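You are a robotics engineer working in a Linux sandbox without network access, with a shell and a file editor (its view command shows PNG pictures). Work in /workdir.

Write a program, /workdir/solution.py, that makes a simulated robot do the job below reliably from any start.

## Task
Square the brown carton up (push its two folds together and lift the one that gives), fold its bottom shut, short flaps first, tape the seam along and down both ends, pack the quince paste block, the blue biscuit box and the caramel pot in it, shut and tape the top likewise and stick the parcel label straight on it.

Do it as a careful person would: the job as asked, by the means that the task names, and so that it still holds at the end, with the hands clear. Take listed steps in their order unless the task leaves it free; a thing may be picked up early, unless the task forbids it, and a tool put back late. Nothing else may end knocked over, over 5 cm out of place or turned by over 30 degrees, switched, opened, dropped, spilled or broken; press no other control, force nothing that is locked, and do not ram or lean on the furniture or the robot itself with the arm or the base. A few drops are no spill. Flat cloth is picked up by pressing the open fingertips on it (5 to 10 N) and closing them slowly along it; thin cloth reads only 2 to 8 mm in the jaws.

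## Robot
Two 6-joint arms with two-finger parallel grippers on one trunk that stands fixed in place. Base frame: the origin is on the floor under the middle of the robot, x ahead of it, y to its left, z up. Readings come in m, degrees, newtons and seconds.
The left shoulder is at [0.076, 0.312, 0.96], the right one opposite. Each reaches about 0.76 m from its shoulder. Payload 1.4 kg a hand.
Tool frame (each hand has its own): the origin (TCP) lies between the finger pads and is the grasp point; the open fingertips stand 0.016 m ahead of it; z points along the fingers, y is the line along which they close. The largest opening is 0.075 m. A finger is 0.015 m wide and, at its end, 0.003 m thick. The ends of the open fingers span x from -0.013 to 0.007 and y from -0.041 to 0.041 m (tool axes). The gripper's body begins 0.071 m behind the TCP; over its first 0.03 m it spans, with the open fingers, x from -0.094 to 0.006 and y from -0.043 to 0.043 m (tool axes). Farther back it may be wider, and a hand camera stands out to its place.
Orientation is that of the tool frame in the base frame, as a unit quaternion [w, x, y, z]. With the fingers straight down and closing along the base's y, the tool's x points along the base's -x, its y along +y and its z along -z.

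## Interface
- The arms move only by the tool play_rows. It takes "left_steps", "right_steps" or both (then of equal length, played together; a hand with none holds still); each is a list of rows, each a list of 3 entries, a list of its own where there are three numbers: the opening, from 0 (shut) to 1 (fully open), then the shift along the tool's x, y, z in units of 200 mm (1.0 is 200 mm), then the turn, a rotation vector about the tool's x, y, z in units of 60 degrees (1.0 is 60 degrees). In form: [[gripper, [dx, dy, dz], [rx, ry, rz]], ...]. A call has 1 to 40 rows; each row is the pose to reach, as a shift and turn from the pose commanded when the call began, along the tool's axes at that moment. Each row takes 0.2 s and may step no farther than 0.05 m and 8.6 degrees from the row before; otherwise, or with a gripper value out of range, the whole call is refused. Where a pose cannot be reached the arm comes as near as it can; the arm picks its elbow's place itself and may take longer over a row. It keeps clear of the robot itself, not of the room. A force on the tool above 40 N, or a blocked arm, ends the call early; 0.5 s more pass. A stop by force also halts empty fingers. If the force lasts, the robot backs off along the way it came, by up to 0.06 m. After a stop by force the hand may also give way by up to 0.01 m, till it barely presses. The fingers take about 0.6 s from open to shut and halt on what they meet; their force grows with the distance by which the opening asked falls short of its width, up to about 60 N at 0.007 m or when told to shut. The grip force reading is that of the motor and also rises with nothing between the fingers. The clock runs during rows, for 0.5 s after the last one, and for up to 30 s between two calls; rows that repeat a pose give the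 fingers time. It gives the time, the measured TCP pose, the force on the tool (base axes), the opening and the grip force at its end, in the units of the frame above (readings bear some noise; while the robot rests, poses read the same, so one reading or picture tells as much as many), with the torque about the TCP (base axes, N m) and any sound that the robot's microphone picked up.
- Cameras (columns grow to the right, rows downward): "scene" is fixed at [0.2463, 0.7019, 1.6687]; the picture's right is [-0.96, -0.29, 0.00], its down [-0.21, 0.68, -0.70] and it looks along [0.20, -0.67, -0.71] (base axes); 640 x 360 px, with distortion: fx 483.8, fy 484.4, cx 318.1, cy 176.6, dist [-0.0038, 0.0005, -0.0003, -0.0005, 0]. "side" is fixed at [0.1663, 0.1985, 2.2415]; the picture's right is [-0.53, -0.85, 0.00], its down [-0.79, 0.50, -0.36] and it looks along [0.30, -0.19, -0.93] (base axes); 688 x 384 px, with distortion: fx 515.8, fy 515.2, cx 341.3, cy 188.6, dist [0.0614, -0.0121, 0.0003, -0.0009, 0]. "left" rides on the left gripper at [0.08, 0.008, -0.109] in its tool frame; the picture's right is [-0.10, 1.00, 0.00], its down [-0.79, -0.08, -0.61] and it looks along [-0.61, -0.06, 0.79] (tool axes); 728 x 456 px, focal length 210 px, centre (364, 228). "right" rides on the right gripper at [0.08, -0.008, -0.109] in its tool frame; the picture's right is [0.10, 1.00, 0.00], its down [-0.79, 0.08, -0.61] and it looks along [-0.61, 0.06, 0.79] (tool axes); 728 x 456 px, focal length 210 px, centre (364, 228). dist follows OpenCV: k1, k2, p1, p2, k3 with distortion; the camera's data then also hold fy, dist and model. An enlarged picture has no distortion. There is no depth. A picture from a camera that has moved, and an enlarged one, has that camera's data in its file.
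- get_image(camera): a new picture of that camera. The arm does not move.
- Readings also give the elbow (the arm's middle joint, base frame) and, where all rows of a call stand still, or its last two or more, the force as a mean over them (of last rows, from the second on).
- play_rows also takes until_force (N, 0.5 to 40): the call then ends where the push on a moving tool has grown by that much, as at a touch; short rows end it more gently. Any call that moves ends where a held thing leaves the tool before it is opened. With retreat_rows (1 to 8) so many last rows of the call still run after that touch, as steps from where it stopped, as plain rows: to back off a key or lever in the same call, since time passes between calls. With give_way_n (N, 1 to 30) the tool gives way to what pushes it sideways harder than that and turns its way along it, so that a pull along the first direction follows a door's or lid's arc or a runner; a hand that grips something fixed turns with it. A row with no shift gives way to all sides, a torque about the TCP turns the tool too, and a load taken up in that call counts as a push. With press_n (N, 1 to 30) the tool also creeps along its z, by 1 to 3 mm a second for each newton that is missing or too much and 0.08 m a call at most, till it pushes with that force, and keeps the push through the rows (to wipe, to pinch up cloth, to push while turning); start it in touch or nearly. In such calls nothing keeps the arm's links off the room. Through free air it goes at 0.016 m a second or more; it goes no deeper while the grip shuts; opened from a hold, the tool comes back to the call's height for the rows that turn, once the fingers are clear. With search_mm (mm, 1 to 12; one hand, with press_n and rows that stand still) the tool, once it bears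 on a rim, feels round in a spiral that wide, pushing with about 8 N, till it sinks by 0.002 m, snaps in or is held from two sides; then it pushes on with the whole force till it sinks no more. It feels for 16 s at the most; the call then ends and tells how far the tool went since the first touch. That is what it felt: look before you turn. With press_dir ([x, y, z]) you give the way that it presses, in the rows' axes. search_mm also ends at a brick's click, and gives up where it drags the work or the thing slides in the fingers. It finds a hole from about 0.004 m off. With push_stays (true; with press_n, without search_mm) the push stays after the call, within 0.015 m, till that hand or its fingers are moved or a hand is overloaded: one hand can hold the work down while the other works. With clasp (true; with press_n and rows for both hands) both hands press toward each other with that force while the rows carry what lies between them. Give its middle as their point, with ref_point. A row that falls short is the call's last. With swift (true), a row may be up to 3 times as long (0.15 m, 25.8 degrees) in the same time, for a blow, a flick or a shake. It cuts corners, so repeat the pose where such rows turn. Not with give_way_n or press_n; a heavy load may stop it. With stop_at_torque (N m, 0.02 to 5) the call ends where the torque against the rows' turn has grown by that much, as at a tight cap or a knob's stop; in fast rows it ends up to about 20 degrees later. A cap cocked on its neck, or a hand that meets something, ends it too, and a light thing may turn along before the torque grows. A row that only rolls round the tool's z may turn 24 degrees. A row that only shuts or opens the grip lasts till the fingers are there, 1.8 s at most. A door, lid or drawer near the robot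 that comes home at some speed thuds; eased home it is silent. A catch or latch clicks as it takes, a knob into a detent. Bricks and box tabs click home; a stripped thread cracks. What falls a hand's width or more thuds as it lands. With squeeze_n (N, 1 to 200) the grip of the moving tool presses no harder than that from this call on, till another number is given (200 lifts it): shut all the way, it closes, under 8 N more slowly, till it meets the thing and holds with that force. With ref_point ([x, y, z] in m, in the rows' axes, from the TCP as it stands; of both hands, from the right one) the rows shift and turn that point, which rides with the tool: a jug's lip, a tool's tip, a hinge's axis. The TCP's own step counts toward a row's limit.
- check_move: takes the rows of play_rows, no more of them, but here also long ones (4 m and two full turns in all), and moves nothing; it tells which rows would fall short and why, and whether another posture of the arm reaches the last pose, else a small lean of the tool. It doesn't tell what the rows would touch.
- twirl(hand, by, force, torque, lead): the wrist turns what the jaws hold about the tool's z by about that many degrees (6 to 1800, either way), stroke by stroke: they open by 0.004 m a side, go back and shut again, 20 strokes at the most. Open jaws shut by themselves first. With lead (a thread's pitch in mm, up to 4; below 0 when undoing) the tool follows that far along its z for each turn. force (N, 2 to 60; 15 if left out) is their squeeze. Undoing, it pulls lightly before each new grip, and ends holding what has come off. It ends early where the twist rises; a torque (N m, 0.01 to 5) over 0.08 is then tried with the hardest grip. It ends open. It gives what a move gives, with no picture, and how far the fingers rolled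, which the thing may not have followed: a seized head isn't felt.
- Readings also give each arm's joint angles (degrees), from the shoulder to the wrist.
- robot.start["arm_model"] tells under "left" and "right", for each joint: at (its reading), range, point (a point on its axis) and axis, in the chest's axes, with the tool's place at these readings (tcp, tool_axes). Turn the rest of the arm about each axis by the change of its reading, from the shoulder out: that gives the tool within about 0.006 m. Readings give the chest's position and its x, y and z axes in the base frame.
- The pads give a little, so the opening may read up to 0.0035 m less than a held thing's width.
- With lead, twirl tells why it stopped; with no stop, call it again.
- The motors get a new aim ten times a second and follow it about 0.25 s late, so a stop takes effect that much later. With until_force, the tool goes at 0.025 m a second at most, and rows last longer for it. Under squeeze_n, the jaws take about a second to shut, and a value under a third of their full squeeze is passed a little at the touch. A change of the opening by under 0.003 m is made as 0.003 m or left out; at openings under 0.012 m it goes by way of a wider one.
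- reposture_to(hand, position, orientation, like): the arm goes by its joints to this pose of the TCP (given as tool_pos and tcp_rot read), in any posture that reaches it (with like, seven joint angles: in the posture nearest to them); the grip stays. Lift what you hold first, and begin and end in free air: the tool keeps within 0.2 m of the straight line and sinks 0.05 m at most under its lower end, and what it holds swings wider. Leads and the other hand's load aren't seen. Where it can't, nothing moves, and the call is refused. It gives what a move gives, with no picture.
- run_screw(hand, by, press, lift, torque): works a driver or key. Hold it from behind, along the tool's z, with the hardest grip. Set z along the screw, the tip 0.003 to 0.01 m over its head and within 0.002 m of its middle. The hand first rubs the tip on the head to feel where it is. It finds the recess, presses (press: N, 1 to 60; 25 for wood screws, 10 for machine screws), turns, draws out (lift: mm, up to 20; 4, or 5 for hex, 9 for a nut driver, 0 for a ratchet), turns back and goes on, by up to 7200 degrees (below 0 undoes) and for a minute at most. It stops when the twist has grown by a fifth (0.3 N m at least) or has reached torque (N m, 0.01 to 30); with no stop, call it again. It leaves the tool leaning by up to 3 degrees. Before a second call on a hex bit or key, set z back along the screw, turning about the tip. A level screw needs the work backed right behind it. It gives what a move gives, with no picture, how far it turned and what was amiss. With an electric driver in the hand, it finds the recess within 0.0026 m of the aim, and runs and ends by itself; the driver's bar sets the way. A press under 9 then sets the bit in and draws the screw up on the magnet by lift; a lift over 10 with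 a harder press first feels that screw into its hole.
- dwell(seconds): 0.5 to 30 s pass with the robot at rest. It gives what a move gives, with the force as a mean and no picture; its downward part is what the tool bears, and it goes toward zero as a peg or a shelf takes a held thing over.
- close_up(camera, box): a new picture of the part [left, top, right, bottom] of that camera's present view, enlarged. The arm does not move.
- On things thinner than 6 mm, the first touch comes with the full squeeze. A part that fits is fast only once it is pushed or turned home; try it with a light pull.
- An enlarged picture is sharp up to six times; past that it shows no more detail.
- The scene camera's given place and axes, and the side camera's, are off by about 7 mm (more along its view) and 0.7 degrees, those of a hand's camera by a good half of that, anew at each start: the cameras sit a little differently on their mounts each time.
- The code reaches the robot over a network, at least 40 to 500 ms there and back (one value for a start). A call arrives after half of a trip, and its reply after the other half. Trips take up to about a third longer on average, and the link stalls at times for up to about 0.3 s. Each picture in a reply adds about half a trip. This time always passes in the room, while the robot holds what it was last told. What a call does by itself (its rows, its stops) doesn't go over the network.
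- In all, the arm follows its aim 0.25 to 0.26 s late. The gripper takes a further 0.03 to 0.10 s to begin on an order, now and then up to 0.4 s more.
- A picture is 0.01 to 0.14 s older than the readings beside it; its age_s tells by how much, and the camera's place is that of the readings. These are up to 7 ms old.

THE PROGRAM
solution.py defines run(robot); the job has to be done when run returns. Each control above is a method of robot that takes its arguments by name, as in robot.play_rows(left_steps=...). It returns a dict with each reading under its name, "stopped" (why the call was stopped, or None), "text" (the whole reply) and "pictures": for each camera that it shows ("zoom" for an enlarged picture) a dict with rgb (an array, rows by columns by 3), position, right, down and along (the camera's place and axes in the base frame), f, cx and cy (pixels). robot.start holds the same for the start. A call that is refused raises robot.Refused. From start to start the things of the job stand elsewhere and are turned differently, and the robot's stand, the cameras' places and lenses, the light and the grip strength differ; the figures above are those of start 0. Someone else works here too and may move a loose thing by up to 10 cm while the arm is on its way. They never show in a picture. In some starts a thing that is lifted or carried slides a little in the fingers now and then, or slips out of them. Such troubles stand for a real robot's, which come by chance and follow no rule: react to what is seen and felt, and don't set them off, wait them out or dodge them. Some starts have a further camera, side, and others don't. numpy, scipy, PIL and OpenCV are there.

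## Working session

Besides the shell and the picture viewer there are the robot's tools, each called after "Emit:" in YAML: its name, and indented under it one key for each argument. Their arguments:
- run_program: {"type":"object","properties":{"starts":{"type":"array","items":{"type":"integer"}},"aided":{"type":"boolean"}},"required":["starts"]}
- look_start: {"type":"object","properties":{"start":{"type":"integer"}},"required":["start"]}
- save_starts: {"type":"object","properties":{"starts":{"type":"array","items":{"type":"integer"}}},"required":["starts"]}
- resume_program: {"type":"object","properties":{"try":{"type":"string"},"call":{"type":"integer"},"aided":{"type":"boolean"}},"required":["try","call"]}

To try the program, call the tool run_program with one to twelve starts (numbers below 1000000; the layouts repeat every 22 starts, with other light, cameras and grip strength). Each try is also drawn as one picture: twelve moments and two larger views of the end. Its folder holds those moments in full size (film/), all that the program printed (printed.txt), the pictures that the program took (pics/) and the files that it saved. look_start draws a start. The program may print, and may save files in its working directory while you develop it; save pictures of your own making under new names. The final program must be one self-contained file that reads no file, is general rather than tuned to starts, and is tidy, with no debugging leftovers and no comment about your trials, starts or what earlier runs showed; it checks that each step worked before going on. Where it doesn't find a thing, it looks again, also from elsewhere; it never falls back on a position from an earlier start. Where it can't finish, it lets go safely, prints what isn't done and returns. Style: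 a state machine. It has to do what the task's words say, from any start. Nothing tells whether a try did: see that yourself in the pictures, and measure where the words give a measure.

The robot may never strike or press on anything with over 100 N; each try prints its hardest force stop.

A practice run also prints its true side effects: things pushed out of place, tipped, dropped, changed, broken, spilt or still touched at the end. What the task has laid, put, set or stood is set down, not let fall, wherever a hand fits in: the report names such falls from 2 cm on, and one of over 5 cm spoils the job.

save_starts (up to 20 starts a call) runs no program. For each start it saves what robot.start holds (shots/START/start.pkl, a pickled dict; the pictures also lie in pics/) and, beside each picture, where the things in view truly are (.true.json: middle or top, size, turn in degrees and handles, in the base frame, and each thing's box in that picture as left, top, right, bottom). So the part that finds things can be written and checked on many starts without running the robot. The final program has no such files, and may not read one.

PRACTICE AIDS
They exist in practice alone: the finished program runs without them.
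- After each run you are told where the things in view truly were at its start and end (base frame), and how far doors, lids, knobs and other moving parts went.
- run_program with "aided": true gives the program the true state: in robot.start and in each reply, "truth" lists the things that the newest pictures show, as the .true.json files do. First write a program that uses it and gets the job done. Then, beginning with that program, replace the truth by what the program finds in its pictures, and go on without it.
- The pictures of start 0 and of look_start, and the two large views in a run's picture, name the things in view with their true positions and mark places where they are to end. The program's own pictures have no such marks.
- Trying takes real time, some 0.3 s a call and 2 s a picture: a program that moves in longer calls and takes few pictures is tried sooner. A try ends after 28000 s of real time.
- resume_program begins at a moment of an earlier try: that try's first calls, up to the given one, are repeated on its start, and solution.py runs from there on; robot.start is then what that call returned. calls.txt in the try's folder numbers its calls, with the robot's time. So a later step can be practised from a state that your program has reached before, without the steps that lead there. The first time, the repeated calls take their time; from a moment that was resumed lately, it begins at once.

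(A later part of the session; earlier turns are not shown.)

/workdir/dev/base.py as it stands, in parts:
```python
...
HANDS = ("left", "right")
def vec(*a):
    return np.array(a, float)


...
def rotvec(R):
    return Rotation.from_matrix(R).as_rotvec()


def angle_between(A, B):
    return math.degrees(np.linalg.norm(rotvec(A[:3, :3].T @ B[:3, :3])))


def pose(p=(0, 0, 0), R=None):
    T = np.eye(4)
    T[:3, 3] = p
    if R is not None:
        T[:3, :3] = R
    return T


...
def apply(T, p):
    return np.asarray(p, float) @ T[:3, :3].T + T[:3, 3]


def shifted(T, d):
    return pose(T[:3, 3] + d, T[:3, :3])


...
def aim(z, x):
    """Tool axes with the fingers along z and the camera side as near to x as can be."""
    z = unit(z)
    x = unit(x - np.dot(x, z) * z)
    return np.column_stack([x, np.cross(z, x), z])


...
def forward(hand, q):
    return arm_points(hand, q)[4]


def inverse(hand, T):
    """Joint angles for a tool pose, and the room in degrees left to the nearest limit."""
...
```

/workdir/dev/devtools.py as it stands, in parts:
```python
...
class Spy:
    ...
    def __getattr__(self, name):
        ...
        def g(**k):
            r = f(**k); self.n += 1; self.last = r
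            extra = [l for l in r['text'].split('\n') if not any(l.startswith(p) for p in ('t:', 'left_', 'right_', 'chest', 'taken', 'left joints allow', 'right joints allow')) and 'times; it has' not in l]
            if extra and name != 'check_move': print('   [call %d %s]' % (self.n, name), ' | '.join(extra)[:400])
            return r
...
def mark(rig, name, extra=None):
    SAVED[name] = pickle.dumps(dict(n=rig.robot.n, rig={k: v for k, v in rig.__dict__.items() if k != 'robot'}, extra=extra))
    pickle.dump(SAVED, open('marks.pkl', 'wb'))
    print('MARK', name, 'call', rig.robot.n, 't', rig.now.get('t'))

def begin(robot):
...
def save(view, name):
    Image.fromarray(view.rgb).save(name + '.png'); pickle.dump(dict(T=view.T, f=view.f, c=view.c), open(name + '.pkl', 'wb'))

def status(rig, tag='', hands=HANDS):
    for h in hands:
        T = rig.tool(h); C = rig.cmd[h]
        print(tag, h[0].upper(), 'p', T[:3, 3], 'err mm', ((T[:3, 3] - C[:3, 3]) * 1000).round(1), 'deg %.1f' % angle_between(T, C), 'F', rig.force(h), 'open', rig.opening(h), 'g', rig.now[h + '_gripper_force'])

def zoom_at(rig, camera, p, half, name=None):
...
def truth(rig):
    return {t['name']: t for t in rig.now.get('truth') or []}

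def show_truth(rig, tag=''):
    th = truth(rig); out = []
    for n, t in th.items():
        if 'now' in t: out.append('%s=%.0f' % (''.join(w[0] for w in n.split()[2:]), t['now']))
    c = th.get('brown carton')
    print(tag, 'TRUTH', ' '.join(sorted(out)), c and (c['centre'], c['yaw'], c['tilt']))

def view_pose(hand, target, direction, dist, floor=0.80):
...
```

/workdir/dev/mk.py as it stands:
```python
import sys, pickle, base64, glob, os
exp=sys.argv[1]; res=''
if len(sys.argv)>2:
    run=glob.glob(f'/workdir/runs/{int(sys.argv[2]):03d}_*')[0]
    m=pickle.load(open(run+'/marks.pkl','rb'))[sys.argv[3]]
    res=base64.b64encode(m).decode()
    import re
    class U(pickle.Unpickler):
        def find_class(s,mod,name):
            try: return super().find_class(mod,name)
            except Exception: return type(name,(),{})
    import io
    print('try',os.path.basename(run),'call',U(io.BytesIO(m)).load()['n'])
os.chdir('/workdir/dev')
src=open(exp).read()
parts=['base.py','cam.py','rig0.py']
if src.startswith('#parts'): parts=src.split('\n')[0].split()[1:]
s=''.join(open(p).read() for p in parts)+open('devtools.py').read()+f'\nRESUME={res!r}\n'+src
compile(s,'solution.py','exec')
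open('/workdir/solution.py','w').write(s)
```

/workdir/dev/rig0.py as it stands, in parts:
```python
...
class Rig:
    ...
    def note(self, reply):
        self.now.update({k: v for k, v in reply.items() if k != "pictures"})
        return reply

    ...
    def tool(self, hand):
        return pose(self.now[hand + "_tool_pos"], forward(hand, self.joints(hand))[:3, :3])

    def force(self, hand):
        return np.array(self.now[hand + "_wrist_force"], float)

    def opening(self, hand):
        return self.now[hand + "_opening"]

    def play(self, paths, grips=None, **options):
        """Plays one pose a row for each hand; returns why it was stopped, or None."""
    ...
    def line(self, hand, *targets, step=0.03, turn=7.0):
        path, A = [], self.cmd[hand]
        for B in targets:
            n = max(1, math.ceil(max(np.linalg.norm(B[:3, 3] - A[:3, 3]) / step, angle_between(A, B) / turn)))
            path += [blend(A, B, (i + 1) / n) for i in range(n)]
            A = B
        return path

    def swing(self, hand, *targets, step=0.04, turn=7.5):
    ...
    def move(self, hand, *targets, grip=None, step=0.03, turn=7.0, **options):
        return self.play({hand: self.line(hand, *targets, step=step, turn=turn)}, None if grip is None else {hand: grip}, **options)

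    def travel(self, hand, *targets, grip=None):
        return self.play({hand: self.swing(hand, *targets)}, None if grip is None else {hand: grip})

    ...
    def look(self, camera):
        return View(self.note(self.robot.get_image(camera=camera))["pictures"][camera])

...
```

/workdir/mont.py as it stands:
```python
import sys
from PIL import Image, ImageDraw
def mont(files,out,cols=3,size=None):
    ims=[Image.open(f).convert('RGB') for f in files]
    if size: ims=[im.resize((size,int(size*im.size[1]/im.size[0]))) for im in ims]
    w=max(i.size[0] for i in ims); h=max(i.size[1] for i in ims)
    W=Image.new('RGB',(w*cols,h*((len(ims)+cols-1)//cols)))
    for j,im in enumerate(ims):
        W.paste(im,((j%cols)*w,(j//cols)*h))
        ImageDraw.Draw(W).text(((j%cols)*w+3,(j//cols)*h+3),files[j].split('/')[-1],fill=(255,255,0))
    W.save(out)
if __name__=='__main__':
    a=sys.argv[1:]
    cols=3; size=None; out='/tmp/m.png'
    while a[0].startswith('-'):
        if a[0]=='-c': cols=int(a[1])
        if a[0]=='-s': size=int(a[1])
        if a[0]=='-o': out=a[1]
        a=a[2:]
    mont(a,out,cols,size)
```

View /tmp/m.png

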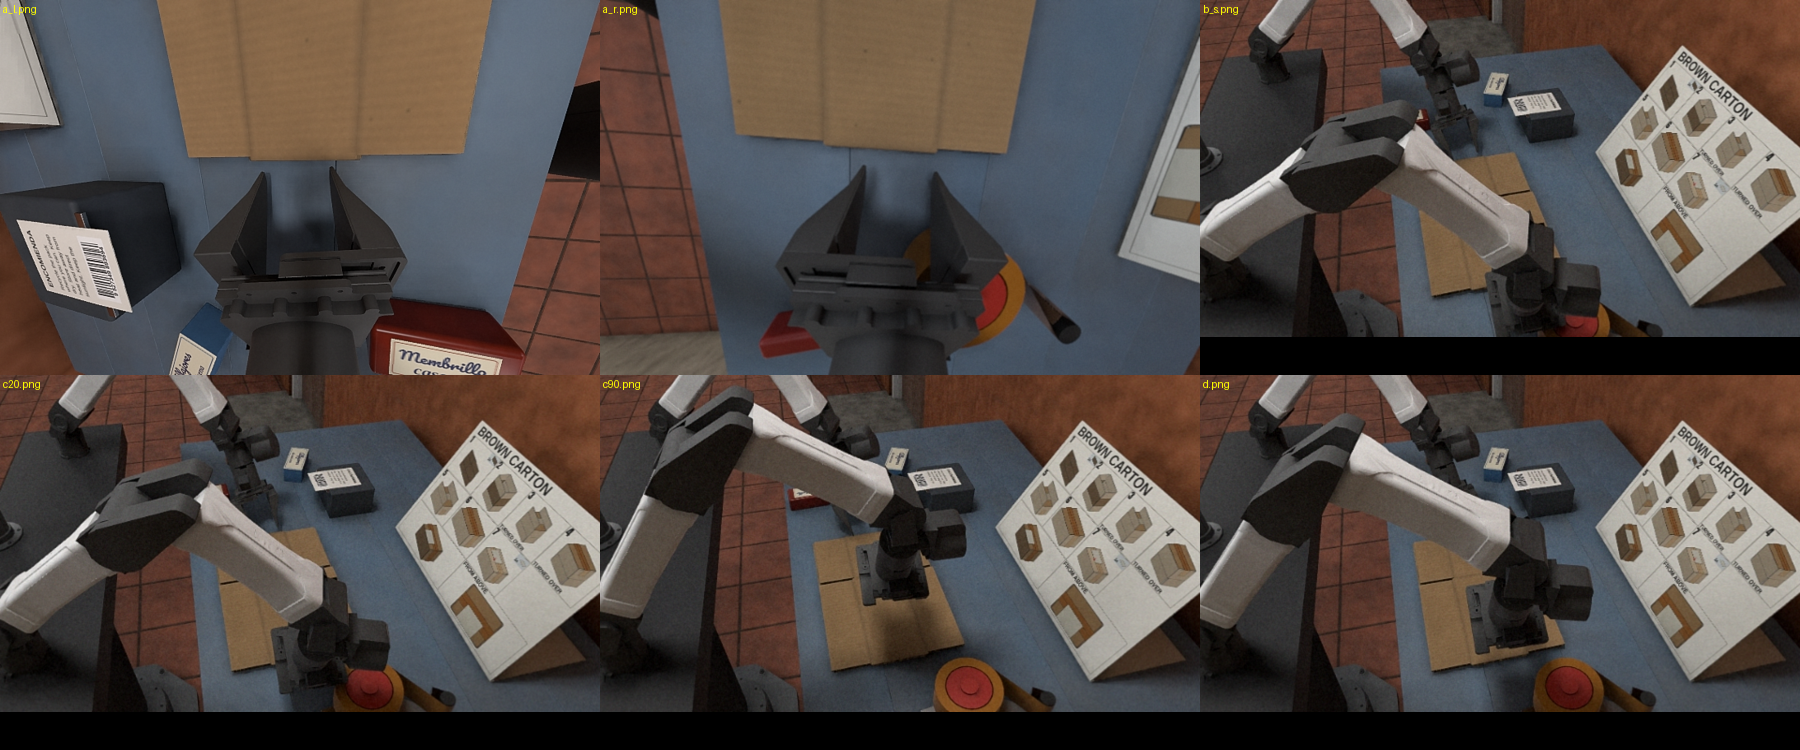

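```bash
cd /workdir; grep -m1 "stopped in row" runs/006*/printed.txt; cd dev; python3 - <<'E'
s=open('devtools.py').read()
s=s.replace("'right joints allow'))","'right joints allow', 'stops so far'))").replace("[:400]","[:260]")
s=s.replace("""        print(tag, h[0].upper(), 'p', T[:3, 3], 'err mm', ((T[:3, 3] - C[:3, 3]) * 1000).round(1), 'deg %.1f' % angle_between(T, C), 'F', rig.force(h), 'open', rig.opening(h), 'g', rig.now[h + '_gripper_force'])""",
"""        out.append('%s p%s e%s %.1fd F%s o%.1f' % (h[0].upper(), fm(T[:3, 3] * 1000), fm((T[:3, 3] - C[:3, 3]) * 1000), angle_between(T, C), fm(rig.force(h)), rig.opening(h) * 1000))
    print(tag, ' | '.join(out))

def fm(v, d=0):
    return '(' + ','.join(('%.' + str(d) + 'f') % a for a in v) + ')'""").replace("def status(rig, tag='', hands=HANDS):\n","def status(rig, tag='', hands=HANDS):\n    out = []\n")
s=s.replace("print(tag, 'TRUTH', ' '.join(sorted(out)), c and (c['centre'], c['yaw'], c['tilt']))","print(tag, 'T:', ' '.join(o for o in sorted(out) if not o.endswith(('=0', '=-0'))), c and (fm(np.array(c['centre']) * 1000), c['yaw'], c['tilt']))")
open('devtools.py','w').write(s)
E
cat > e2.py <<'E'
def tip(p,R): return pose(vec(*p)-R@vec(0.003,0,0.016),R)
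def run(robot):
    rig,_=begin(robot)
    D=aim((0,0,-1),-X)
    P=tip((0.475,-0.22,0.752),D)
    rig.travel('right',shifted(P,0.05*Z))
    rig.move('right',shifted(P,-0.015*Z),step=0.01); status(rig,'press',['right'])
    rig.move('right',shifted(P,vec(-0.02,0.09,-0.015)),step=0.01); status(rig,'drag',['right']); show_truth(rig)
    rig.move('right',shifted(rig.cmd['right'],0.1*Z))
    rig.look('scene'); c=truth(rig)['brown carton']; show_truth(rig)
    cx=c['centre'][0]; yl=c['centre'][1]+0.105; yh=yl-0.21; yr=yh-0.14
    RL=aim((0.15,-0.25,-1),-Y); RR=aim((0,0.35,-1),Y)
    L=tip((cx,yl+0.012,0.741),RL); R=tip((cx,yr-0.015,0.741),RR)
    rig.play({'left':rig.swing('left',shifted(L,0.12*Z),shifted(L,0.03*Z)),'right':rig.swing('right',shifted(R,0.12*Z),shifted(R,0.03*Z))},{'left':0.75,'right':0.75})
    rig.play({'left':rig.line('left',shifted(L,-0.012*Z),step=0.01),'right':rig.line('right',shifted(R,-0.01*Z),step=0.01)}); status(rig,'down')
    mark(rig,'down')
    rig.play({'left':[shifted(L,-0.008*Z-0.015*Y)],'right':[shifted(R,-0.006*Z+0.015*Y)]}); status(rig,'in')
    for i in range(1,4):
        rig.play({'right':[shifted(R,-0.004*Z+(0.015+0.008*i)*Y)]}); status(rig,'push%d'%i); show_truth(rig)
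    save(rig.look('right'),'b_r')
    for a in (5,12,25,45,70,90):
        p=(cx,yh-0.12*math.cos(math.radians(a))+0.006,0.741+0.12*math.sin(math.radians(a)))
        rig.move('right',tip(p,RR),step=0.01); status(rig,'a%d'%a); show_truth(rig)
        if a in (25,90): save(rig.look('side'),'c%d'%a)
    mark(rig,'up')
    rig.move('right',shifted(rig.cmd['right'],vec(0,-0.1,0.0)),step=0.01); show_truth(rig)
    for i in range(2):
        rig.note(rig.robot.dwell(seconds=3)); show_truth(rig)
    save(rig.look('side'),'d')
E
python3 mk.py e2.py
```

```text
   [call 2 play_rows] stops so far: 1, the hardest at 40 N | stopped in row 1 (right hand): the force on the tool passed its limit at 40 N (the readings are from after the stop); the commanded pose is now the measured one
```

Emit:
run_program:
  starts: [13]
  aided: true

```text
start 13: the program ran to its end; ended at 38 s after 24 calls; force stops 0; side effects: gal carton right is still touched; gal carton left is still touched; picture: runs/007_start13/film.png
truly, at the start (base frame, m): brown carton middle [0.475, -0.08, 0.742], turned -90.0 degrees; quince paste block middle [0.361, 0.182, 0.758], turned -178.0 degrees; brown carton inside top [0.43, -0.08, 0.813], turned -90.0 degrees; blue biscuit box middle [0.61, 0.275, 0.761], turned -114.0 degrees; caramel pot middle [0.45, 0.358, 0.764], turned 125.0 degrees; parcel label middle [0.665, 0.11, 0.815], turned -90.0 degrees; brown carton front bottom flap middle [0.389, -0.08, 0.742], turned to 0.0 degrees (shut 90.0, open 0.0); brown carton left bottom flap middle [0.393, -0.045, 0.748], turned to 0.0 degrees (shut 90.0, open 0.0); brown carton back bottom flap middle [0.389, -0.22, 0.751], turned to 0.0 degrees (shut 90.0, open 0.0); brown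 carton right bottom flap middle [0.393, -0.255, 0.744], turned to -0.0 degrees (shut 90.0, open 0.0); brown carton left wall middle [0.475, -0.045, 0.748], turned to 2.0 degrees (shut 90.0, open 0.0); brown carton back wall middle [0.475, -0.22, 0.751], turned to 178.0 degrees (shut 90.0, open 0.0); brown carton right wall middle [0.475, -0.255, 0.744], turned to 2.0 degrees (shut 90.0, open 0.0); brown carton left top flap middle [0.557, -0.045, 0.748], turned to 0.0 degrees (shut 90.0, open 0.0); brown carton front top flap middle [0.561, -0.08, 0.742], turned to 0.0 degrees (shut 90.0, open 0.0); brown carton back top flap middle [0.561, -0.22, 0.751], turned to 0.0 degrees (shut 90.0, open 0.0)
truly, at the end (base frame, m): brown carton middle [0.468, 0.004, 0.778], turned -93.0 degrees; quince paste block middle [0.361, 0.182, 0.758], turned -178.0 degrees; brown carton inside top [0.425, 0.031, 0.846], turned -93.0 degrees; blue biscuit box middle [0.61, 0.275, 0.761], turned -114.0 degrees; caramel pot middle [0.45, 0.358, 0.764], turned 125.0 degrees; parcel label middle [0.665, 0.11, 0.815], turned -90.0 degrees; brown carton left wall middle [0.47, 0.039, 0.772], turned to 2.0 degrees (shut 90.0, open 0.0); brown carton right wall middle [0.459, -0.159, 0.841], turned to 2.0 degrees (shut 90.0, open 0.0); brown carton right top flap middle [0.541, -0.164, 0.841], turned to -0.0 degrees (shut 90.0, open 0.0); brown carton left bottom flap middle [0.387, 0.044, 0.772], turned to 0.0 degrees (shut 90.0, open 0.0); brown carton left top flap middle [0.552, 0.034, 0.772], turned to 0.0 degrees (shut 90.0, open 0.0); brown carton back wall middle [0.461, -0.124, 0.835], turned to 178.0 degrees (shut 90.0, open 0.0); brown carton right bottom flap middle [0.376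, -0.155, 0.841], turned to -0.0 degrees (shut 90.0, open 0.0); brown carton back top flap middle [0.547, -0.129, 0.834], turned to 0.0 degrees (shut 90.0, open 0.0); brown carton front bottom flap middle [0.381, 0.009, 0.778], turned to 0.0 degrees (shut 90.0, open 0.0); brown carton front top flap middle [0.554, -0.001, 0.778], turned to 0.0 degrees (shut 90.0, open 0.0)
truly, parts that move: brown carton front bottom flap turns from 90 (shut) to 0 (open) degrees: 0 at the start, 0 to 0 on the way, 0 at the end; brown carton left bottom flap turns from 90 (shut) to 0 (open) degrees: 0 at the start, 0 to 0 on the way, 0 at the end; brown carton back bottom flap turns from 90 (shut) to 0 (open) degrees: 0 at the start, 0 to 0 on the way, 0 at the end; brown carton right bottom flap turns from 90 (shut) to 0 (open) degrees: -0 at the start, -0 to -0 on the way, -0 at the end; brown carton left wall turns from 90 (shut) to 0 (open) degrees: 2 at the start, 2 to 2 on the way, 2 at the end; brown carton back wall turns from 90 (shut) to 0 (open) degrees: 178 at the start, 178 to 178 on the way, 178 at the end; brown carton right wall turns from 90 (shut) to 0 (open) degrees: 2 at the start, 2 to 2 on the way, 2 at the end; brown carton left top flap turns from 90 (shut) to 0 (open) degrees: 0 at the start, 0 to 0 on the way, 0 at the end
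press R p(480,-218,767) e(2,2,14) 0.3d F(-4,-1,5) o75.0
drag R p(464,-135,768) e(7,-5,15) 1.1d F(3,-2,4) o75.0
 T: bw=178 lw=2 rw=2 ('(468,-5,742)', -94.0, 0)
 T: bw=178 lw=2 rw=2 ('(468,-5,742)', -94.0, 0)
down L p(467,119,756) e(1,-0,12) 0.7d F(-4,3,6) o56.0 | R p(469,-276,755) e(1,-2,10) 0.4d F(1,-1,5) o56.2
MARK down call 7 t 14.1
in L p(467,117,756) e(1,13,8) 1.1d F(-4,6,8) o56.2 | R p(470,-272,755) e(2,-13,6) 1.0d F(2,-5,4) o56.2
push1 L p(467,117,756) e(1,13,8) 1.1d F(-4,6,10) o56.0 | R p(470,-256,756) e(2,-6,4) 0.9d F(0,-1,2) o56.0
 T: bw=178 lw=2 rw=2 ('(468,-3,742)', -94.0, 0)
push2 L p(468,116,756) e(2,12,8) 1.0d F(-2,4,5) o56.0 | R p(471,-254,756) e(3,-12,4) 0.9d F(0,-6,3) o56.0
 T: bw=178 lw=2 rw=2 ('(466,-2,742)', -94.0, 0)
push3 L p(468,116,756) e(2,12,8) 1.0d F(-2,5,5) o56.0 | R p(470,-253,755) e(2,-19,4) 1.6d F(0,-9,7) o56.2
 T: bw=178 lw=2 rw=2 ('(466,-2,742)', -94.0, 0)
a5 L p(468,116,756) e(2,12,8) 1.0d F(-3,6,8) o56.0 | R p(471,-252,757) e(3,-21,-8) 3.4d F(1,-6,-1) o56.0
 T: bw=178 lw=2 rw=2 ('(467,-2,742)', -94.0, 0)
a12 L p(468,116,756) e(2,12,8) 1.0d F(-3,6,8) o56.0 | R p(472,-252,772) e(3,-23,-8) 3.9d F(0,-5,-1) o56.0
 T: bw=178 lw=2 rw=2 ('(467,-1,747)', -93.0, 3)
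a25 L p(468,116,756) e(2,13,8) 1.0d F(-2,6,8) o56.0 | R p(472,-249,796) e(4,-28,-10) 5.0d F(-0,-7,-0) o56.0
 T: bw=178 lw=2 rw=2 ('(467,-1,754)', -93.0, 6)
a45 L p(468,116,756) e(2,13,8) 1.0d F(-3,6,7) o56.0 | R p(477,-243,829) e(9,-46,-11) 8.4d F(-2,-12,1) o55.8
 T: bw=178 lw=2 rw=2 ('(469,0,763)', -92.0, 12)
a70 L p(468,116,756) e(2,13,8) 1.1d F(-3,4,9) o56.0 | R p(496,-231,860) e(28,-78,-7) 15.6d F(5,-17,4) o55.7
 T: bw=178 lw=2 rw=2 ('(475,4,772)', -89.0, 17)
a90 L p(468,117,756) e(2,13,8) 1.1d F(-4,6,10) o56.0 | R p(519,-221,875) e(51,-109,-0) 23.2d F(4,-23,6) o55.2
 T: bw=178 lw=2 rw=2 ('(483,8,775)', -84.0, 19)
MARK up call 20 t 27.1
 T: bw=178 lw=2 rw=2 ('(468,4,778)', -93.0, 20)
 T: bw=178 lw=2 rw=2 ('(468,4,778)', -93.0, 20)
 T: bw=178 lw=2 rw=2 ('(468,4,778)', -93.0, 20)
```

```bash
cd /workdir/dev && cat >> base.py <<'E'


def jacobian(hand, q, point):
    """Speed and spin of a point of the tool (tool frame) for each joint, per radian."""
    T = forward(hand, q)
    J = np.zeros((6, 6))
    for i in range(6):
        S = forward(hand, q + 0.01 * np.eye(6)[i])
        J[:, i] = np.r_[apply(S, point) - apply(T, point), rotvec(S[:3, :3] @ T[:3, :3].T)] / math.radians(0.01)
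    return J


STIFFNESS = vec(80, 80, 80, 10, 10, 10)


def pushing(hand, T, force, point=(0, 0, 0.016)):
    """The command that makes the soft arm rest at T while its point pushes with this force."""
    q = inverse(hand, T)[0]
    return forward(hand, q + np.degrees(jacobian(hand, q, point)[:3].T @ force / STIFFNESS))
E
cat >> devtools.py <<'E'

LOG = []
def log(rig, tag=''):
    LOG.append(dict(tag=tag, cmd=copy.deepcopy(rig.cmd), now={k: v for k, v in rig.now.items() if k != 'text'}))
    pickle.dump(LOG, open('log.pkl', 'wb'))
def tip(p, R): return pose(vec(*p) - R @ vec(0.003, 0, 0.016), R)
E
cat > e3.py <<'E'
def run(robot):
    rig,_=begin(robot)
    RL=aim((0.15,-0.25,-1),-Y); RR=aim((0,0.35,-1),Y)
    L=tip((0.468,0.100,0.740),RL); R=tip((0.468,-0.243,0.741),RR)
    for F in (4,8,12,16,20,24,28,32,35):
        rig.play({'left':rig.line('left',pushing('left',L,vec(0,-F,-4)),step=0.01),'right':rig.line('right',pushing('right',R,vec(0,F,-1)),step=0.01)}); status(rig,'F%d'%F); show_truth(rig); log(rig)
        t=truth(rig).get('brown carton left wall')
        if t and t['now']>10: break
    save(rig.look('right'),'b_r');save(rig.look('left'),'b_l');save(rig.look('side'),'b_s')
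E
python3 mk.py e3.py 7 down
```

```text
try 007_start13 call 7
```

Emit:
resume_program:
  try: "007_start13"
  call: 7
  aided: true

```text
start 13: the program ran to its end; ended at 28 s after 12 calls; force stops 0; side effects: gal carton is still touched; gal carton right is still touched; gal carton left is still touched; picture: runs/008_start13/film.png
truly, at the start (base frame, m): brown carton middle [0.475, -0.08, 0.742], turned -90.0 degrees; quince paste block middle [0.361, 0.182, 0.758], turned -178.0 degrees; brown carton inside top [0.43, -0.08, 0.813], turned -90.0 degrees; blue biscuit box middle [0.61, 0.275, 0.761], turned -114.0 degrees; caramel pot middle [0.45, 0.358, 0.764], turned 125.0 degrees; parcel label middle [0.665, 0.11, 0.815], turned -90.0 degrees; brown carton front bottom flap middle [0.389, -0.08, 0.742], turned to 0.0 degrees (shut 90.0, open 0.0); brown carton left bottom flap middle [0.393, -0.045, 0.748], turned to 0.0 degrees (shut 90.0, open 0.0); brown carton back bottom flap middle [0.389, -0.22, 0.751], turned to 0.0 degrees (shut 90.0, open 0.0); brown carton right bottom flap middle [0.393, -0.255, 0.744], turned to -0.0 degrees (shut 90.0, open 0.0); brown carton left wall middle [0.475, -0.045, 0.748], turned to 2.0 degrees (shut 90.0, open 0.0); brown carton back wall middle [0.475, -0.22, 0.751], turned to 178.0 degrees (shut 90.0, open 0.0); brown carton right wall middle [0.475, -0.255, 0.744], turned to 2.0 degrees (shut 90.0, open 0.0); brown carton left top flap middle [0.557, -0.045, 0.748], turned to 0.0 degrees (shut 90.0, open 0.0); brown carton front top flap middle [0.561, -0.08, 0.742], turned to 0.0 degrees (shut 90.0, open 0.0); brown carton back top flap middle [0.561, -0.22, 0.751],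 turned to 0.0 degrees (shut 90.0, open 0.0)
truly, at the end (base frame, m): quince paste block middle [0.361, 0.182, 0.758], turned -178.0 degrees; brown carton inside top [0.418, -0.004, 0.815], turned -91.0 degrees; blue biscuit box middle [0.61, 0.275, 0.761], turned -114.0 degrees; caramel pot middle [0.45, 0.358, 0.764], turned 125.0 degrees; parcel label middle [0.665, 0.11, 0.815], turned -90.0 degrees; brown carton left wall middle [0.463, 0.03, 0.749], turned to 2.0 degrees (shut 90.0, open 0.0); brown carton left bottom flap middle [0.381, 0.032, 0.75], turned to -0.5 degrees (shut 90.0, open 0.0); brown carton left top flap middle [0.546, 0.028, 0.748], turned to 0.0 degrees (shut 90.0, open 0.0); brown carton back wall middle [0.459, -0.145, 0.752], turned to 178.0 degrees (shut 90.0, open 0.0); brown carton right bottom flap middle [0.376, -0.178, 0.746], turned to 0.5 degrees (shut 90.0, open 0.0); brown carton back top flap middle [0.545, -0.147, 0.751], turned to 0.0 degrees (shut 90.0, open 0.0); brown carton front bottom flap middle [0.376, -0.003, 0.744], turned to 0.9 degrees (shut 90.0, open 0.0); brown carton front top flap middle [0.549, -0.007, 0.742], turned to 0.0 degrees (shut 90.0, open 0.0); brown carton back bottom flap middle [0.373, -0.142, 0.752], turned to -0.1 degrees (shut 90.0, open 0.0); red tape gun middle [0.514, -0.466, 0.769], turned 10.0 degrees; label feeder middle [0.691, 0.11, 0.777], turned -90.0 degrees
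truly, parts that move: brown carton front bottom flap turns from 90 (shut) to 0 (open) degrees: 0 at the start, 0 to 0.9 on the way, 0.9 at the end; brown carton left bottom flap turns from 90 (shut) to 0 (open) degrees: 0 at the start, -0.5 to 0 on the way, -0.5 at the end; brown carton back bottom flap turns from 90 (shut) to 0 (open) degrees: 0 at the start, -0.1 to 0 on the way, -0.1 at the end; brown carton right bottom flap turns from 90 (shut) to 0 (open) degrees: -0 at the start, -0 to 0.5 on the way, 0.5 at the end; brown carton left wall turns from 90 (shut) to 0 (open) degrees: 2 at the start, 2 to 2.1 on the way, 2 at the end; brown carton back wall turns from 90 (shut) to 0 (open) degrees: 178 at the start, 178 to 178 on the way, 178 at the end; brown carton right wall turns from 90 (shut) to 0 (open) degrees: 2 at the start, 2 to 2 on the way, 2 at the end; brown carton left top flap turns from 90 (shut) to 0 (open) degrees: 0 at the start, 0 to 0 on the way, 0 at the end
F4 L p(465,111,756) e(11,16,8) 2.5d F(-1,5,6) o55.8 | R p(470,-258,756) e(6,-23,-1) 3.2d F(2,-8,3) o56.0
 T: bw=178 lw=2 rw=2 ('(468,-7,742)', -94.0, 0)
F8 L p(464,110,756) e(11,34,-1) 6.3d F(-0,10,7) o55.8 | R p(469,-256,756) e(10,-38,-7) 7.1d F(1,-11,1) o56.0
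 T: bw=178 lw=2 rw=2 ('(468,-7,742)', -94.0, 0)
F12 L p(464,109,757) e(12,52,-10) 10.3d F(-1,13,4) o55.8 | R p(470,-255,757) e(14,-53,-13) 10.8d F(0,-13,-1) o56.0
 T: bw=178 lw=2 rw=2 ('(468,-7,742)', -94.0, 0)
F16 L p(463,107,758) e(13,69,-21) 14.4d F(1,19,7) o55.8 | R p(469,-254,757) e(18,-67,-20) 14.3d F(1,-17,0) o56.0
 T: bw=178 lw=2 rw=2 ('(468,-7,742)', -94.0, 0)
F20 L p(463,106,758) e(16,85,-32) 18.5d F(-0,21,7) o55.8 | R p(470,-253,757) e(23,-81,-27) 17.9d F(0,-21,0) o56.0
 T: bw=178 lw=2 rw=2 ('(468,-7,742)', -93.0, 0)
F24 L p(463,105,759) e(21,101,-43) 22.7d F(-1,26,3) o55.8 | R p(470,-251,757) e(28,-94,-35) 21.4d F(1,-25,1) o56.0
 T: bw=178 lw=2 rw=2 ('(468,-7,742)', -93.0, 0)
F28 L p(463,103,759) e(26,116,-55) 26.6d F(-4,29,7) o55.8 | R p(470,-250,758) e(32,-107,-43) 24.9d F(-0,-28,2) o56.0
 T: bw=178 lw=2 rw=2 ('(468,-7,742)', -93.0, 1)
F32 L p(462,102,760) e(32,130,-67) 30.8d F(1,33,8) o56.0 | R p(470,-249,758) e(37,-118,-52) 28.4d F(0,-32,0) o56.0
 T: bw=178 fbf=1 lw=2 rw=2 ('(468,-7,743)', -93.0, 1)
   [call 16 play_rows] stopped in row 2 (right hand): the arm was blocked (hand on something outside); the commanded pose is now the measured one
F35 L p(461,109,757) e(0,0,0) 0.0d F(-2,2,2) o56.0 | R p(473,-258,756) e(0,0,0) 0.0d F(1,-2,0) o56.0
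 T: bw=178 fbf=1 lw=2 rw=2 ('(467,-6,742)', -93.0, 0)
```

```bash
cd /workdir/dev && cat > e4.py <<'E'
def run(robot):
    rig,_=begin(robot)
    RL=aim((0.15,-0.25,-1),-Y); RR=aim((0,0.35,-1),Y)
    L=tip((0.468,0.100,0.740),RL); R=tip((0.468,-0.243,0.741),RR)
    F=12
    rig.play({'left':rig.line('left',pushing('left',L,vec(0,-F,-4)),step=0.01),'right':rig.line('right',pushing('right',R,vec(0,F,-1)),step=0.01)})
    zoom_at(rig,'right',vec(0.468,-0.25,0.745),0.04,'f0')
    zoom_at(rig,'left',vec(0.468,0.1,0.745),0.04,'f1')
    zoom_at(rig,'scene',vec(0.468,-0.25,0.745),0.05,'f2')
    rig.play({'left':rig.line('left',shifted(L,0.01*Y),shifted(L,0.15*Z+0.1*Y)),'right':rig.line('right',shifted(R,-0.01*Y),shifted(R,0.15*Z))})
    for k,(h,tgt,d) in enumerate([('right',(0.42,-0.25,0.748),(1,0.15,-0.12)),('left',(0.42,0.10,0.745),(1,-0.15,-0.12)),('right',(0.42,-0.25,0.748),(0.6,0.7,-0.35))]):
        s,T=view_pose(h,tgt,d,0.2,0.77); print(s,T[:3,3])
        if s<0: continue
        rig.travel(h,shifted(T,0.08*Z),T)
        zoom_at(rig,h,vec(*tgt),0.035,f'f{k+3}')
        rig.travel(h,shifted(T,0.1*Z))
E
python3 mk.py e4.py 7 down
```

```text
try 007_start13 call 7
```

Emit:
resume_program:
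  try: "007_start13"
  call: 7

```text
start 13: the program ran to its end; ended at 29 s after 11 calls; force stops 0; side effects: none; picture: runs/009_start13/film.png
truly, at the start (base frame, m): brown carton middle [0.475, -0.08, 0.742], turned -90.0 degrees; quince paste block middle [0.361, 0.182, 0.758], turned -178.0 degrees; brown carton inside top [0.43, -0.08, 0.813], turned -90.0 degrees; blue biscuit box middle [0.61, 0.275, 0.761], turned -114.0 degrees; caramel pot middle [0.45, 0.358, 0.764], turned 125.0 degrees; parcel label middle [0.665, 0.11, 0.815], turned -90.0 degrees; brown carton front bottom flap middle [0.389, -0.08, 0.742], turned to 0.0 degrees (shut 90.0, open 0.0); brown carton left bottom flap middle [0.393, -0.045, 0.748], turned to 0.0 degrees (shut 90.0, open 0.0); brown carton back bottom flap middle [0.389, -0.22, 0.751], turned to 0.0 degrees (shut 90.0, open 0.0); brown carton right bottom flap middle [0.393, -0.255, 0.744], turned to -0.0 degrees (shut 90.0, open 0.0); brown carton left wall middle [0.475, -0.045, 0.748], turned to 2.0 degrees (shut 90.0, open 0.0); brown carton back wall middle [0.475, -0.22, 0.751], turned to 178.0 degrees (shut 90.0, open 0.0); brown carton right wall middle [0.475, -0.255, 0.744], turned to 2.0 degrees (shut 90.0, open 0.0); brown carton left top flap middle [0.557, -0.045, 0.748], turned to 0.0 degrees (shut 90.0, open 0.0); brown carton front top flap middle [0.561, -0.08, 0.742], turned to 0.0 degrees (shut 90.0, open 0.0); brown carton back top flap middle [0.561, -0.22, 0.751], turned to 0.0 degrees (shut 90.0, open 0.0)
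truly, at the end (base frame, m): quince paste block middle [0.361, 0.182, 0.758], turned -178.0 degrees; brown carton inside top [0.423, -0.001, 0.813], turned -94.0 degrees; blue biscuit box middle [0.61, 0.275, 0.761], turned -114.0 degrees; caramel pot middle [0.45, 0.358, 0.764], turned 125.0 degrees; parcel label middle [0.665, 0.11, 0.815], turned -90.0 degrees; brown carton right bottom flap middle [0.374, -0.173, 0.744], turned to -0.0 degrees (shut 90.0, open 0.0); brown carton right wall middle [0.456, -0.179, 0.744], turned to 2.0 degrees (shut 90.0, open 0.0); brown carton back bottom flap middle [0.373, -0.138, 0.751], turned to 0.0 degrees (shut 90.0, open 0.0); brown carton back wall middle [0.459, -0.144, 0.751], turned to 178.0 degrees (shut 90.0, open 0.0); brown carton left wall middle [0.47, 0.031, 0.748], turned to 2.0 degrees (shut 90.0, open 0.0); brown carton left bottom flap middle [0.388, 0.036, 0.748], turned to 0.0 degrees (shut 90.0, open 0.0); brown carton right top flap middle [0.539, -0.184, 0.744], turned to -0.0 degrees (shut 90.0, open 0.0); brown carton left top flap middle [0.552, 0.026, 0.748], turned to 0.0 degrees (shut 90.0, open 0.0); brown carton back top flap middle [0.545, -0.149, 0.751], turned to 0.0 degrees (shut 90.0, open 0.0); brown carton front bottom flap middle [0.382, 0.001, 0.742], turned to 0.0 degrees (shut 90.0, open 0.0); label feeder middle [0.691, 0.11, 0.777], turned -90.0 degrees
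truly, parts that move: brown carton front bottom flap turns from 90 (shut) to 0 (open) degrees: 0 at the start, 0 to 0 on the way, 0 at the end; brown carton left bottom flap turns from 90 (shut) to 0 (open) degrees: 0 at the start, 0 to 0 on the way, 0 at the end; brown carton back bottom flap turns from 90 (shut) to 0 (open) degrees: 0 at the start, 0 to 0 on the way, 0 at the end; brown carton right bottom flap turns from 90 (shut) to 0 (open) degrees: -0 at the start, -0 to -0 on the way, -0 at the end; brown carton left wall turns from 90 (shut) to 0 (open) degrees: 2 at the start, 2 to 2 on the way, 2 at the end; brown carton back wall turns from 90 (shut) to 0 (open) degrees: 178 at the start, 178 to 178 on the way, 178 at the end; brown carton right wall turns from 90 (shut) to 0 (open) degrees: 2 at the start, 2 to 2 on the way, 2 at the end; brown carton left top flap turns from 90 (shut) to 0 (open) degrees: 0 at the start, 0 to 0 on the way, 0 at the end
-20.031649338198473 [ 0.358  -0.2779  0.7861]
-15.19893659305363 [0.3509 0.0962 0.7996]
15.0 [ 0.3736 -0.2805  0.8053]
```

```bash
cd /workdir; python3 mont.py -s 640 runs/009*/f?.png
```

```text
(no output)
```

View /tmp/m.png

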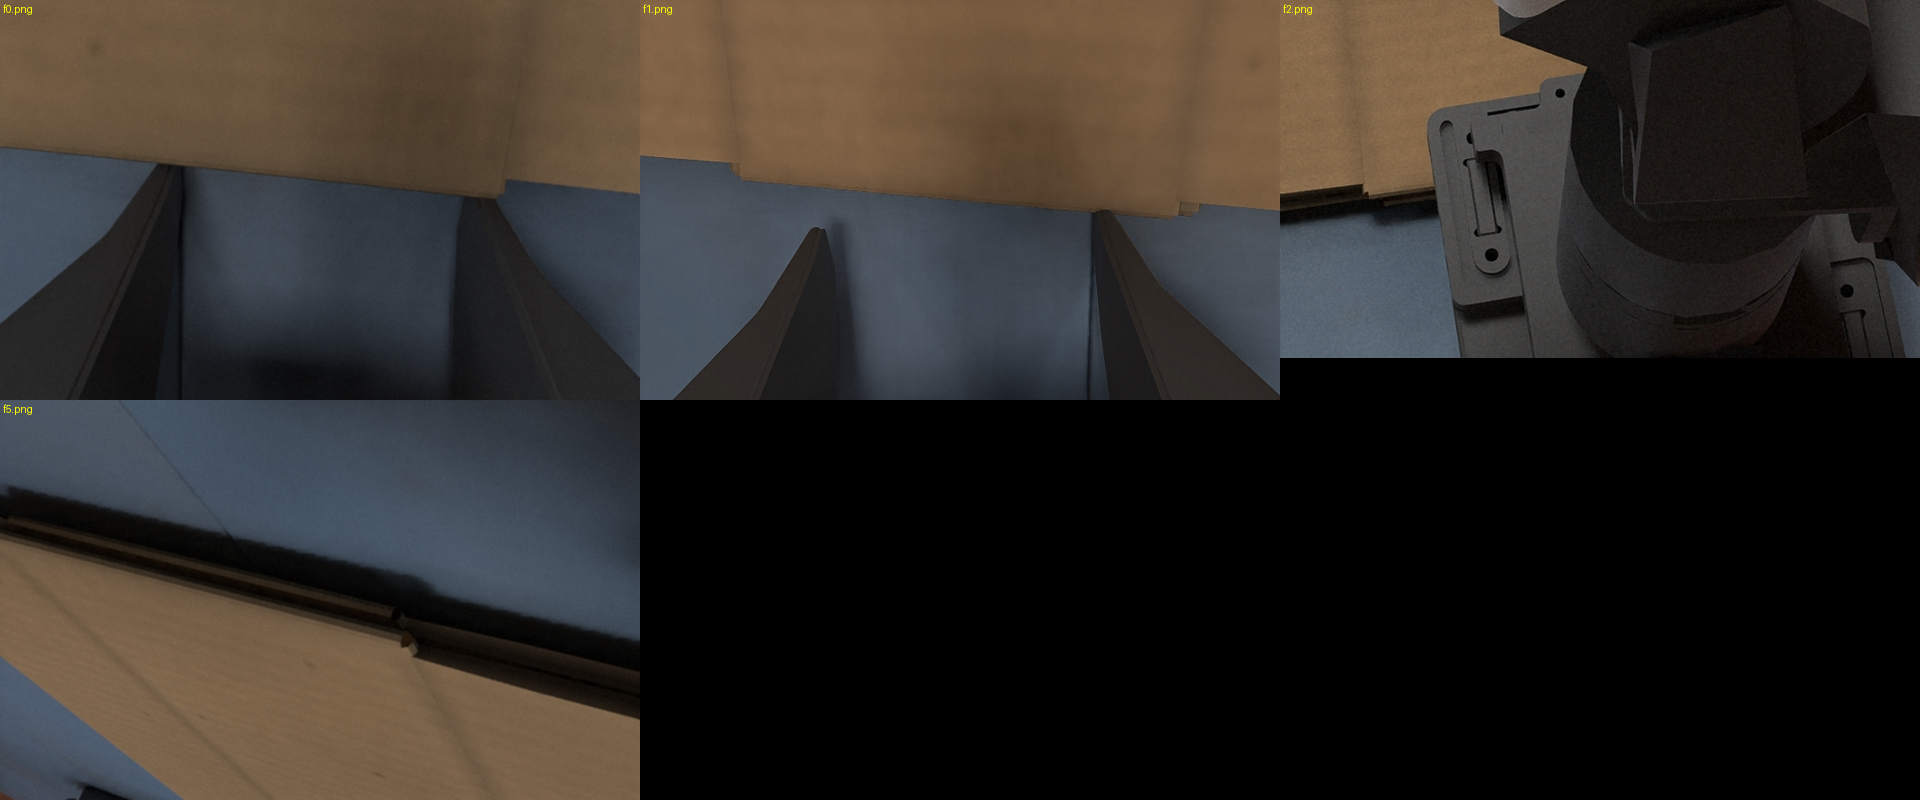

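```bash
cd /workdir
cd dev && cat > e5.py <<'E'
def wall(rig):
    th=truth(rig)
    for n in ('left','right'):
        if f'brown carton {n} wall' in th: return th[f'brown carton {n} wall']['now']
def run(robot):
    rig,_=begin(robot)
    rig.play({'left':rig.line('left',shifted(rig.tool('left'),0.01*Y+0.03*Z)),'right':rig.line('right',shifted(rig.tool('right'),-0.01*Y+0.03*Z))})
    for tl,tr,hl,hr in [(-0.2,-0.2,0,0),(0.25,-0.2,0,0),(0,0,0,0),(0.25,0.3,0,0.006),(0.25,0.5,0.002,0.008)]:
        rig.look('side'); th=truth(rig); b=th['brown carton left wall']; ax=-vec(*b['axis']); ax[2]=0; ey=np.cross(Z,ax)
        lf=vec(*b['centre'])+0.07*ey; lf[2]=0.74; rf=lf-0.35*ey
        RL=aim(0.15*ax-tl*ey-Z,-ey); RR=aim(tr*ey-Z,ey)
        L=tip(lf+0.004*ey+hl*Z,RL); R=tip(rf-0.004*ey+hr*Z,RR)
        rig.play({'left':rig.line('left',shifted(L,0.01*ey+0.03*Z),shifted(L,0.01*ey-0.006*Z)),'right':rig.line('right',shifted(R,-0.01*ey+0.03*Z),shifted(R,-0.01*ey-0.004*Z))},{'left':0.5,'right':0.5})
        out=[]
        for F in (5,12,20,26,31):
            rig.play({'left':rig.line('left',pushing('left',L,-F*ey-(0 if hl else 3)*Z),step=0.015),'right':rig.line('right',pushing('right',R,F*ey-(0 if hr else 1)*Z),step=0.015)})
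            out.append((wall(rig),round((apply(rig.tool('left'),(0.003,0,0.016))[2]-0.74)*1000),round((apply(rig.tool('right'),(0.003,0,0.016))[2]-0.74)*1000)))
            if wall(rig)>5: break
        if wall(rig)<5:
          for dz in (0.008,0.02):
            rig.play({'right':rig.line('right',pushing('right',shifted(R,dz*Z),28*ey+2*Z),step=0.015)}); out.append((wall(rig),round((apply(rig.tool('right'),(0.003,0,0.016))[2]-0.74)*1000)))
        print(tl,tr,hl,hr,out); status(rig); show_truth(rig)
        if wall(rig)>5: break
        rig.play({'left':rig.line('left',shifted(L,0.01*ey),shifted(L,0.015*ey+0.03*Z)),'right':rig.line('right',shifted(R,-0.012*ey),shifted(R,-0.015*ey+0.03*Z))})
    save(rig.look('side'),'s')
E
python3 mk.py e5.py 7 down
```

```text
try 007_start13 call 7
```

Emit:
resume_program:
  try: "007_start13"
  call: 7
  aided: true

```text
start 13: the program ran to its end; ended at 82 s after 52 calls; force stops 0; side effects: none; picture: runs/010_start13/film.png
truly, at the start (base frame, m): brown carton middle [0.475, -0.08, 0.742], turned -90.0 degrees; quince paste block middle [0.361, 0.182, 0.758], turned -178.0 degrees; brown carton inside top [0.43, -0.08, 0.813], turned -90.0 degrees; blue biscuit box middle [0.61, 0.275, 0.761], turned -114.0 degrees; caramel pot middle [0.45, 0.358, 0.764], turned 125.0 degrees; parcel label middle [0.665, 0.11, 0.815], turned -90.0 degrees; brown carton front bottom flap middle [0.389, -0.08, 0.742], turned to 0.0 degrees (shut 90.0, open 0.0); brown carton left bottom flap middle [0.393, -0.045, 0.748], turned to 0.0 degrees (shut 90.0, open 0.0); brown carton back bottom flap middle [0.389, -0.22, 0.751], turned to 0.0 degrees (shut 90.0, open 0.0); brown carton right bottom flap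 middle [0.393, -0.255, 0.744], turned to -0.0 degrees (shut 90.0, open 0.0); brown carton left wall middle [0.475, -0.045, 0.748], turned to 2.0 degrees (shut 90.0, open 0.0); brown carton back wall middle [0.475, -0.22, 0.751], turned to 178.0 degrees (shut 90.0, open 0.0); brown carton right wall middle [0.475, -0.255, 0.744], turned to 2.0 degrees (shut 90.0, open 0.0); brown carton left top flap middle [0.557, -0.045, 0.748], turned to 0.0 degrees (shut 90.0, open 0.0); brown carton front top flap middle [0.561, -0.08, 0.742], turned to 0.0 degrees (shut 90.0, open 0.0); brown carton back top flap middle [0.561, -0.22, 0.751], turned to 0.0 degrees (shut 90.0, open 0.0)
truly, at the end (base frame, m): quince paste block middle [0.359, 0.192, 0.758], turned -179.0 degrees; brown carton inside top [0.422, -0.008, 0.813], turned -90.0 degrees; blue biscuit box middle [0.61, 0.275, 0.761], turned -114.0 degrees; caramel pot middle [0.45, 0.358, 0.764], turned 125.0 degrees; parcel label middle [0.665, 0.11, 0.815], turned -90.0 degrees; brown carton left wall middle [0.467, 0.027, 0.748], turned to 2.0 degrees (shut 90.0, open 0.0); brown carton left bottom flap middle [0.384, 0.027, 0.748], turned to 0.1 degrees (shut 90.0, open 0.0); brown carton right wall middle [0.467, -0.184, 0.744], turned to 2.0 degrees (shut 90.0, open 0.0); brown carton left top flap middle [0.549, 0.027, 0.748], turned to 0.0 degrees (shut 90.0, open 0.0); brown carton right top flap middle [0.55, -0.183, 0.744], turned to 0.0 degrees (shut 90.0, open 0.0); brown carton front bottom flap middle [0.38, -0.009, 0.742], turned to 0.1 degrees (shut 90.0, open 0.0); brown carton front top flap middle [0.553, -0.008, 0.742], turned to 0.3 degrees (shut 90.0, open 0.0); brown carton back wall middle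 [0.467, -0.148, 0.751], turned to 178.0 degrees (shut 90.0, open 0.0); brown carton right bottom flap middle [0.385, -0.184, 0.744], turned to 0.0 degrees (shut 90.0, open 0.0); brown carton back top flap middle [0.553, -0.148, 0.751], turned to 0.0 degrees (shut 90.0, open 0.0); brown carton back bottom flap middle [0.381, -0.148, 0.75], turned to 0.2 degrees (shut 90.0, open 0.0)
truly, parts that move: brown carton front bottom flap turns from 90 (shut) to 0 (open) degrees: 0 at the start, 0 to 0.1 on the way, 0.1 at the end; brown carton left bottom flap turns from 90 (shut) to 0 (open) degrees: 0 at the start, 0 to 0.1 on the way, 0.1 at the end; brown carton back bottom flap turns from 90 (shut) to 0 (open) degrees: 0 at the start, 0 to 0.2 on the way, 0.2 at the end; brown carton right bottom flap turns from 90 (shut) to 0 (open) degrees: -0 at the start, -0 to -0 on the way, 0 at the end; brown carton left wall turns from 90 (shut) to 0 (open) degrees: 2 at the start, 2 to 2 on the way, 2 at the end; brown carton back wall turns from 90 (shut) to 0 (open) degrees: 178 at the start, 178 to 178 on the way, 178 at the end; brown carton right wall turns from 90 (shut) to 0 (open) degrees: 2 at the start, 2 to 2 on the way, 2 at the end; brown carton left top flap turns from 90 (shut) to 0 (open) degrees: 0 at the start, 0 to 0 on the way, 0 at the end
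   [call 15 play_rows] stopped in row 3 (right hand): the arm was blocked (hand on something outside); the commanded pose is now the measured one
-0.2 -0.2 0 0 [(2.0, 0, 0), (2.0, 0, 1), (2.0, 1, 1), (2.0, 1, 1), (2.0, 0, 0), (2.0, 39), (2.0, 53)]
 L p(468,171,758) e(3,61,1) 10.1d F(1,14,2) o38.1 | R p(479,-176,809) e(18,-65,-12) 12.2d F(-0,-17,1) o37.8
 T: bw=178 lw=2 None
0.25 -0.2 0 0 [(2.0, 7, 11), (2.0, 20, 18), (2.0, 40, 35), (2.0, 59, 50), (2.0, 75, 66), (2.0, 72), (2.0, 84)]
 L p(439,-2,824) e(8,-4,7) 4.9d F(0,-1,-0) o38.1 | R p(473,-75,837) e(6,11,15) 5.7d F(4,1,-1) o38.1
 T: bw=178 lw=2 None
0 0 0 0 [(2.0, 10, 13), (2.0, 26, 20), (2.0, 49, 37), (2.0, 73, 50), (2.0, 95, 63), (2.0, 71), (2.0, 84)]
 L p(453,-62,846) e(9,-2,12) 5.1d F(-0,1,0) o38.1 | R p(453,-117,835) e(5,10,11) 5.8d F(2,-1,-1) o38.1
 T: bw=178 lw=2 None
0.25 0.3 0 0.006 [(2.0, 6, 18), (2.0, 20, 35), (2.0, 46, 54), (2.0, 65, 68), (2.0, 84, 80), (2.0, 85), (2.0, 98)]
 L p(441,-25,832) e(8,-3,7) 5.0d F(-0,1,-1) o38.1 | R p(445,-139,846) e(4,10,9) 6.0d F(-0,1,-1) o38.1
 T: bw=178 lw=2 None
0.25 0.5 0.002 0.008 [(2.0, 19, 16), (2.0, 41, 30), (2.0, 71, 48), (2.0, 100, 64), (2.0, 119, 77), (2.0, 82), (2.0, 95)]
 L p(447,-55,866) e(9,-0,9) 5.0d F(-1,0,-0) o38.1 | R p(448,-172,842) e(5,12,7) 6.0d F(1,-0,-1) o38.1
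 T: bw=178 lw=2 None
```

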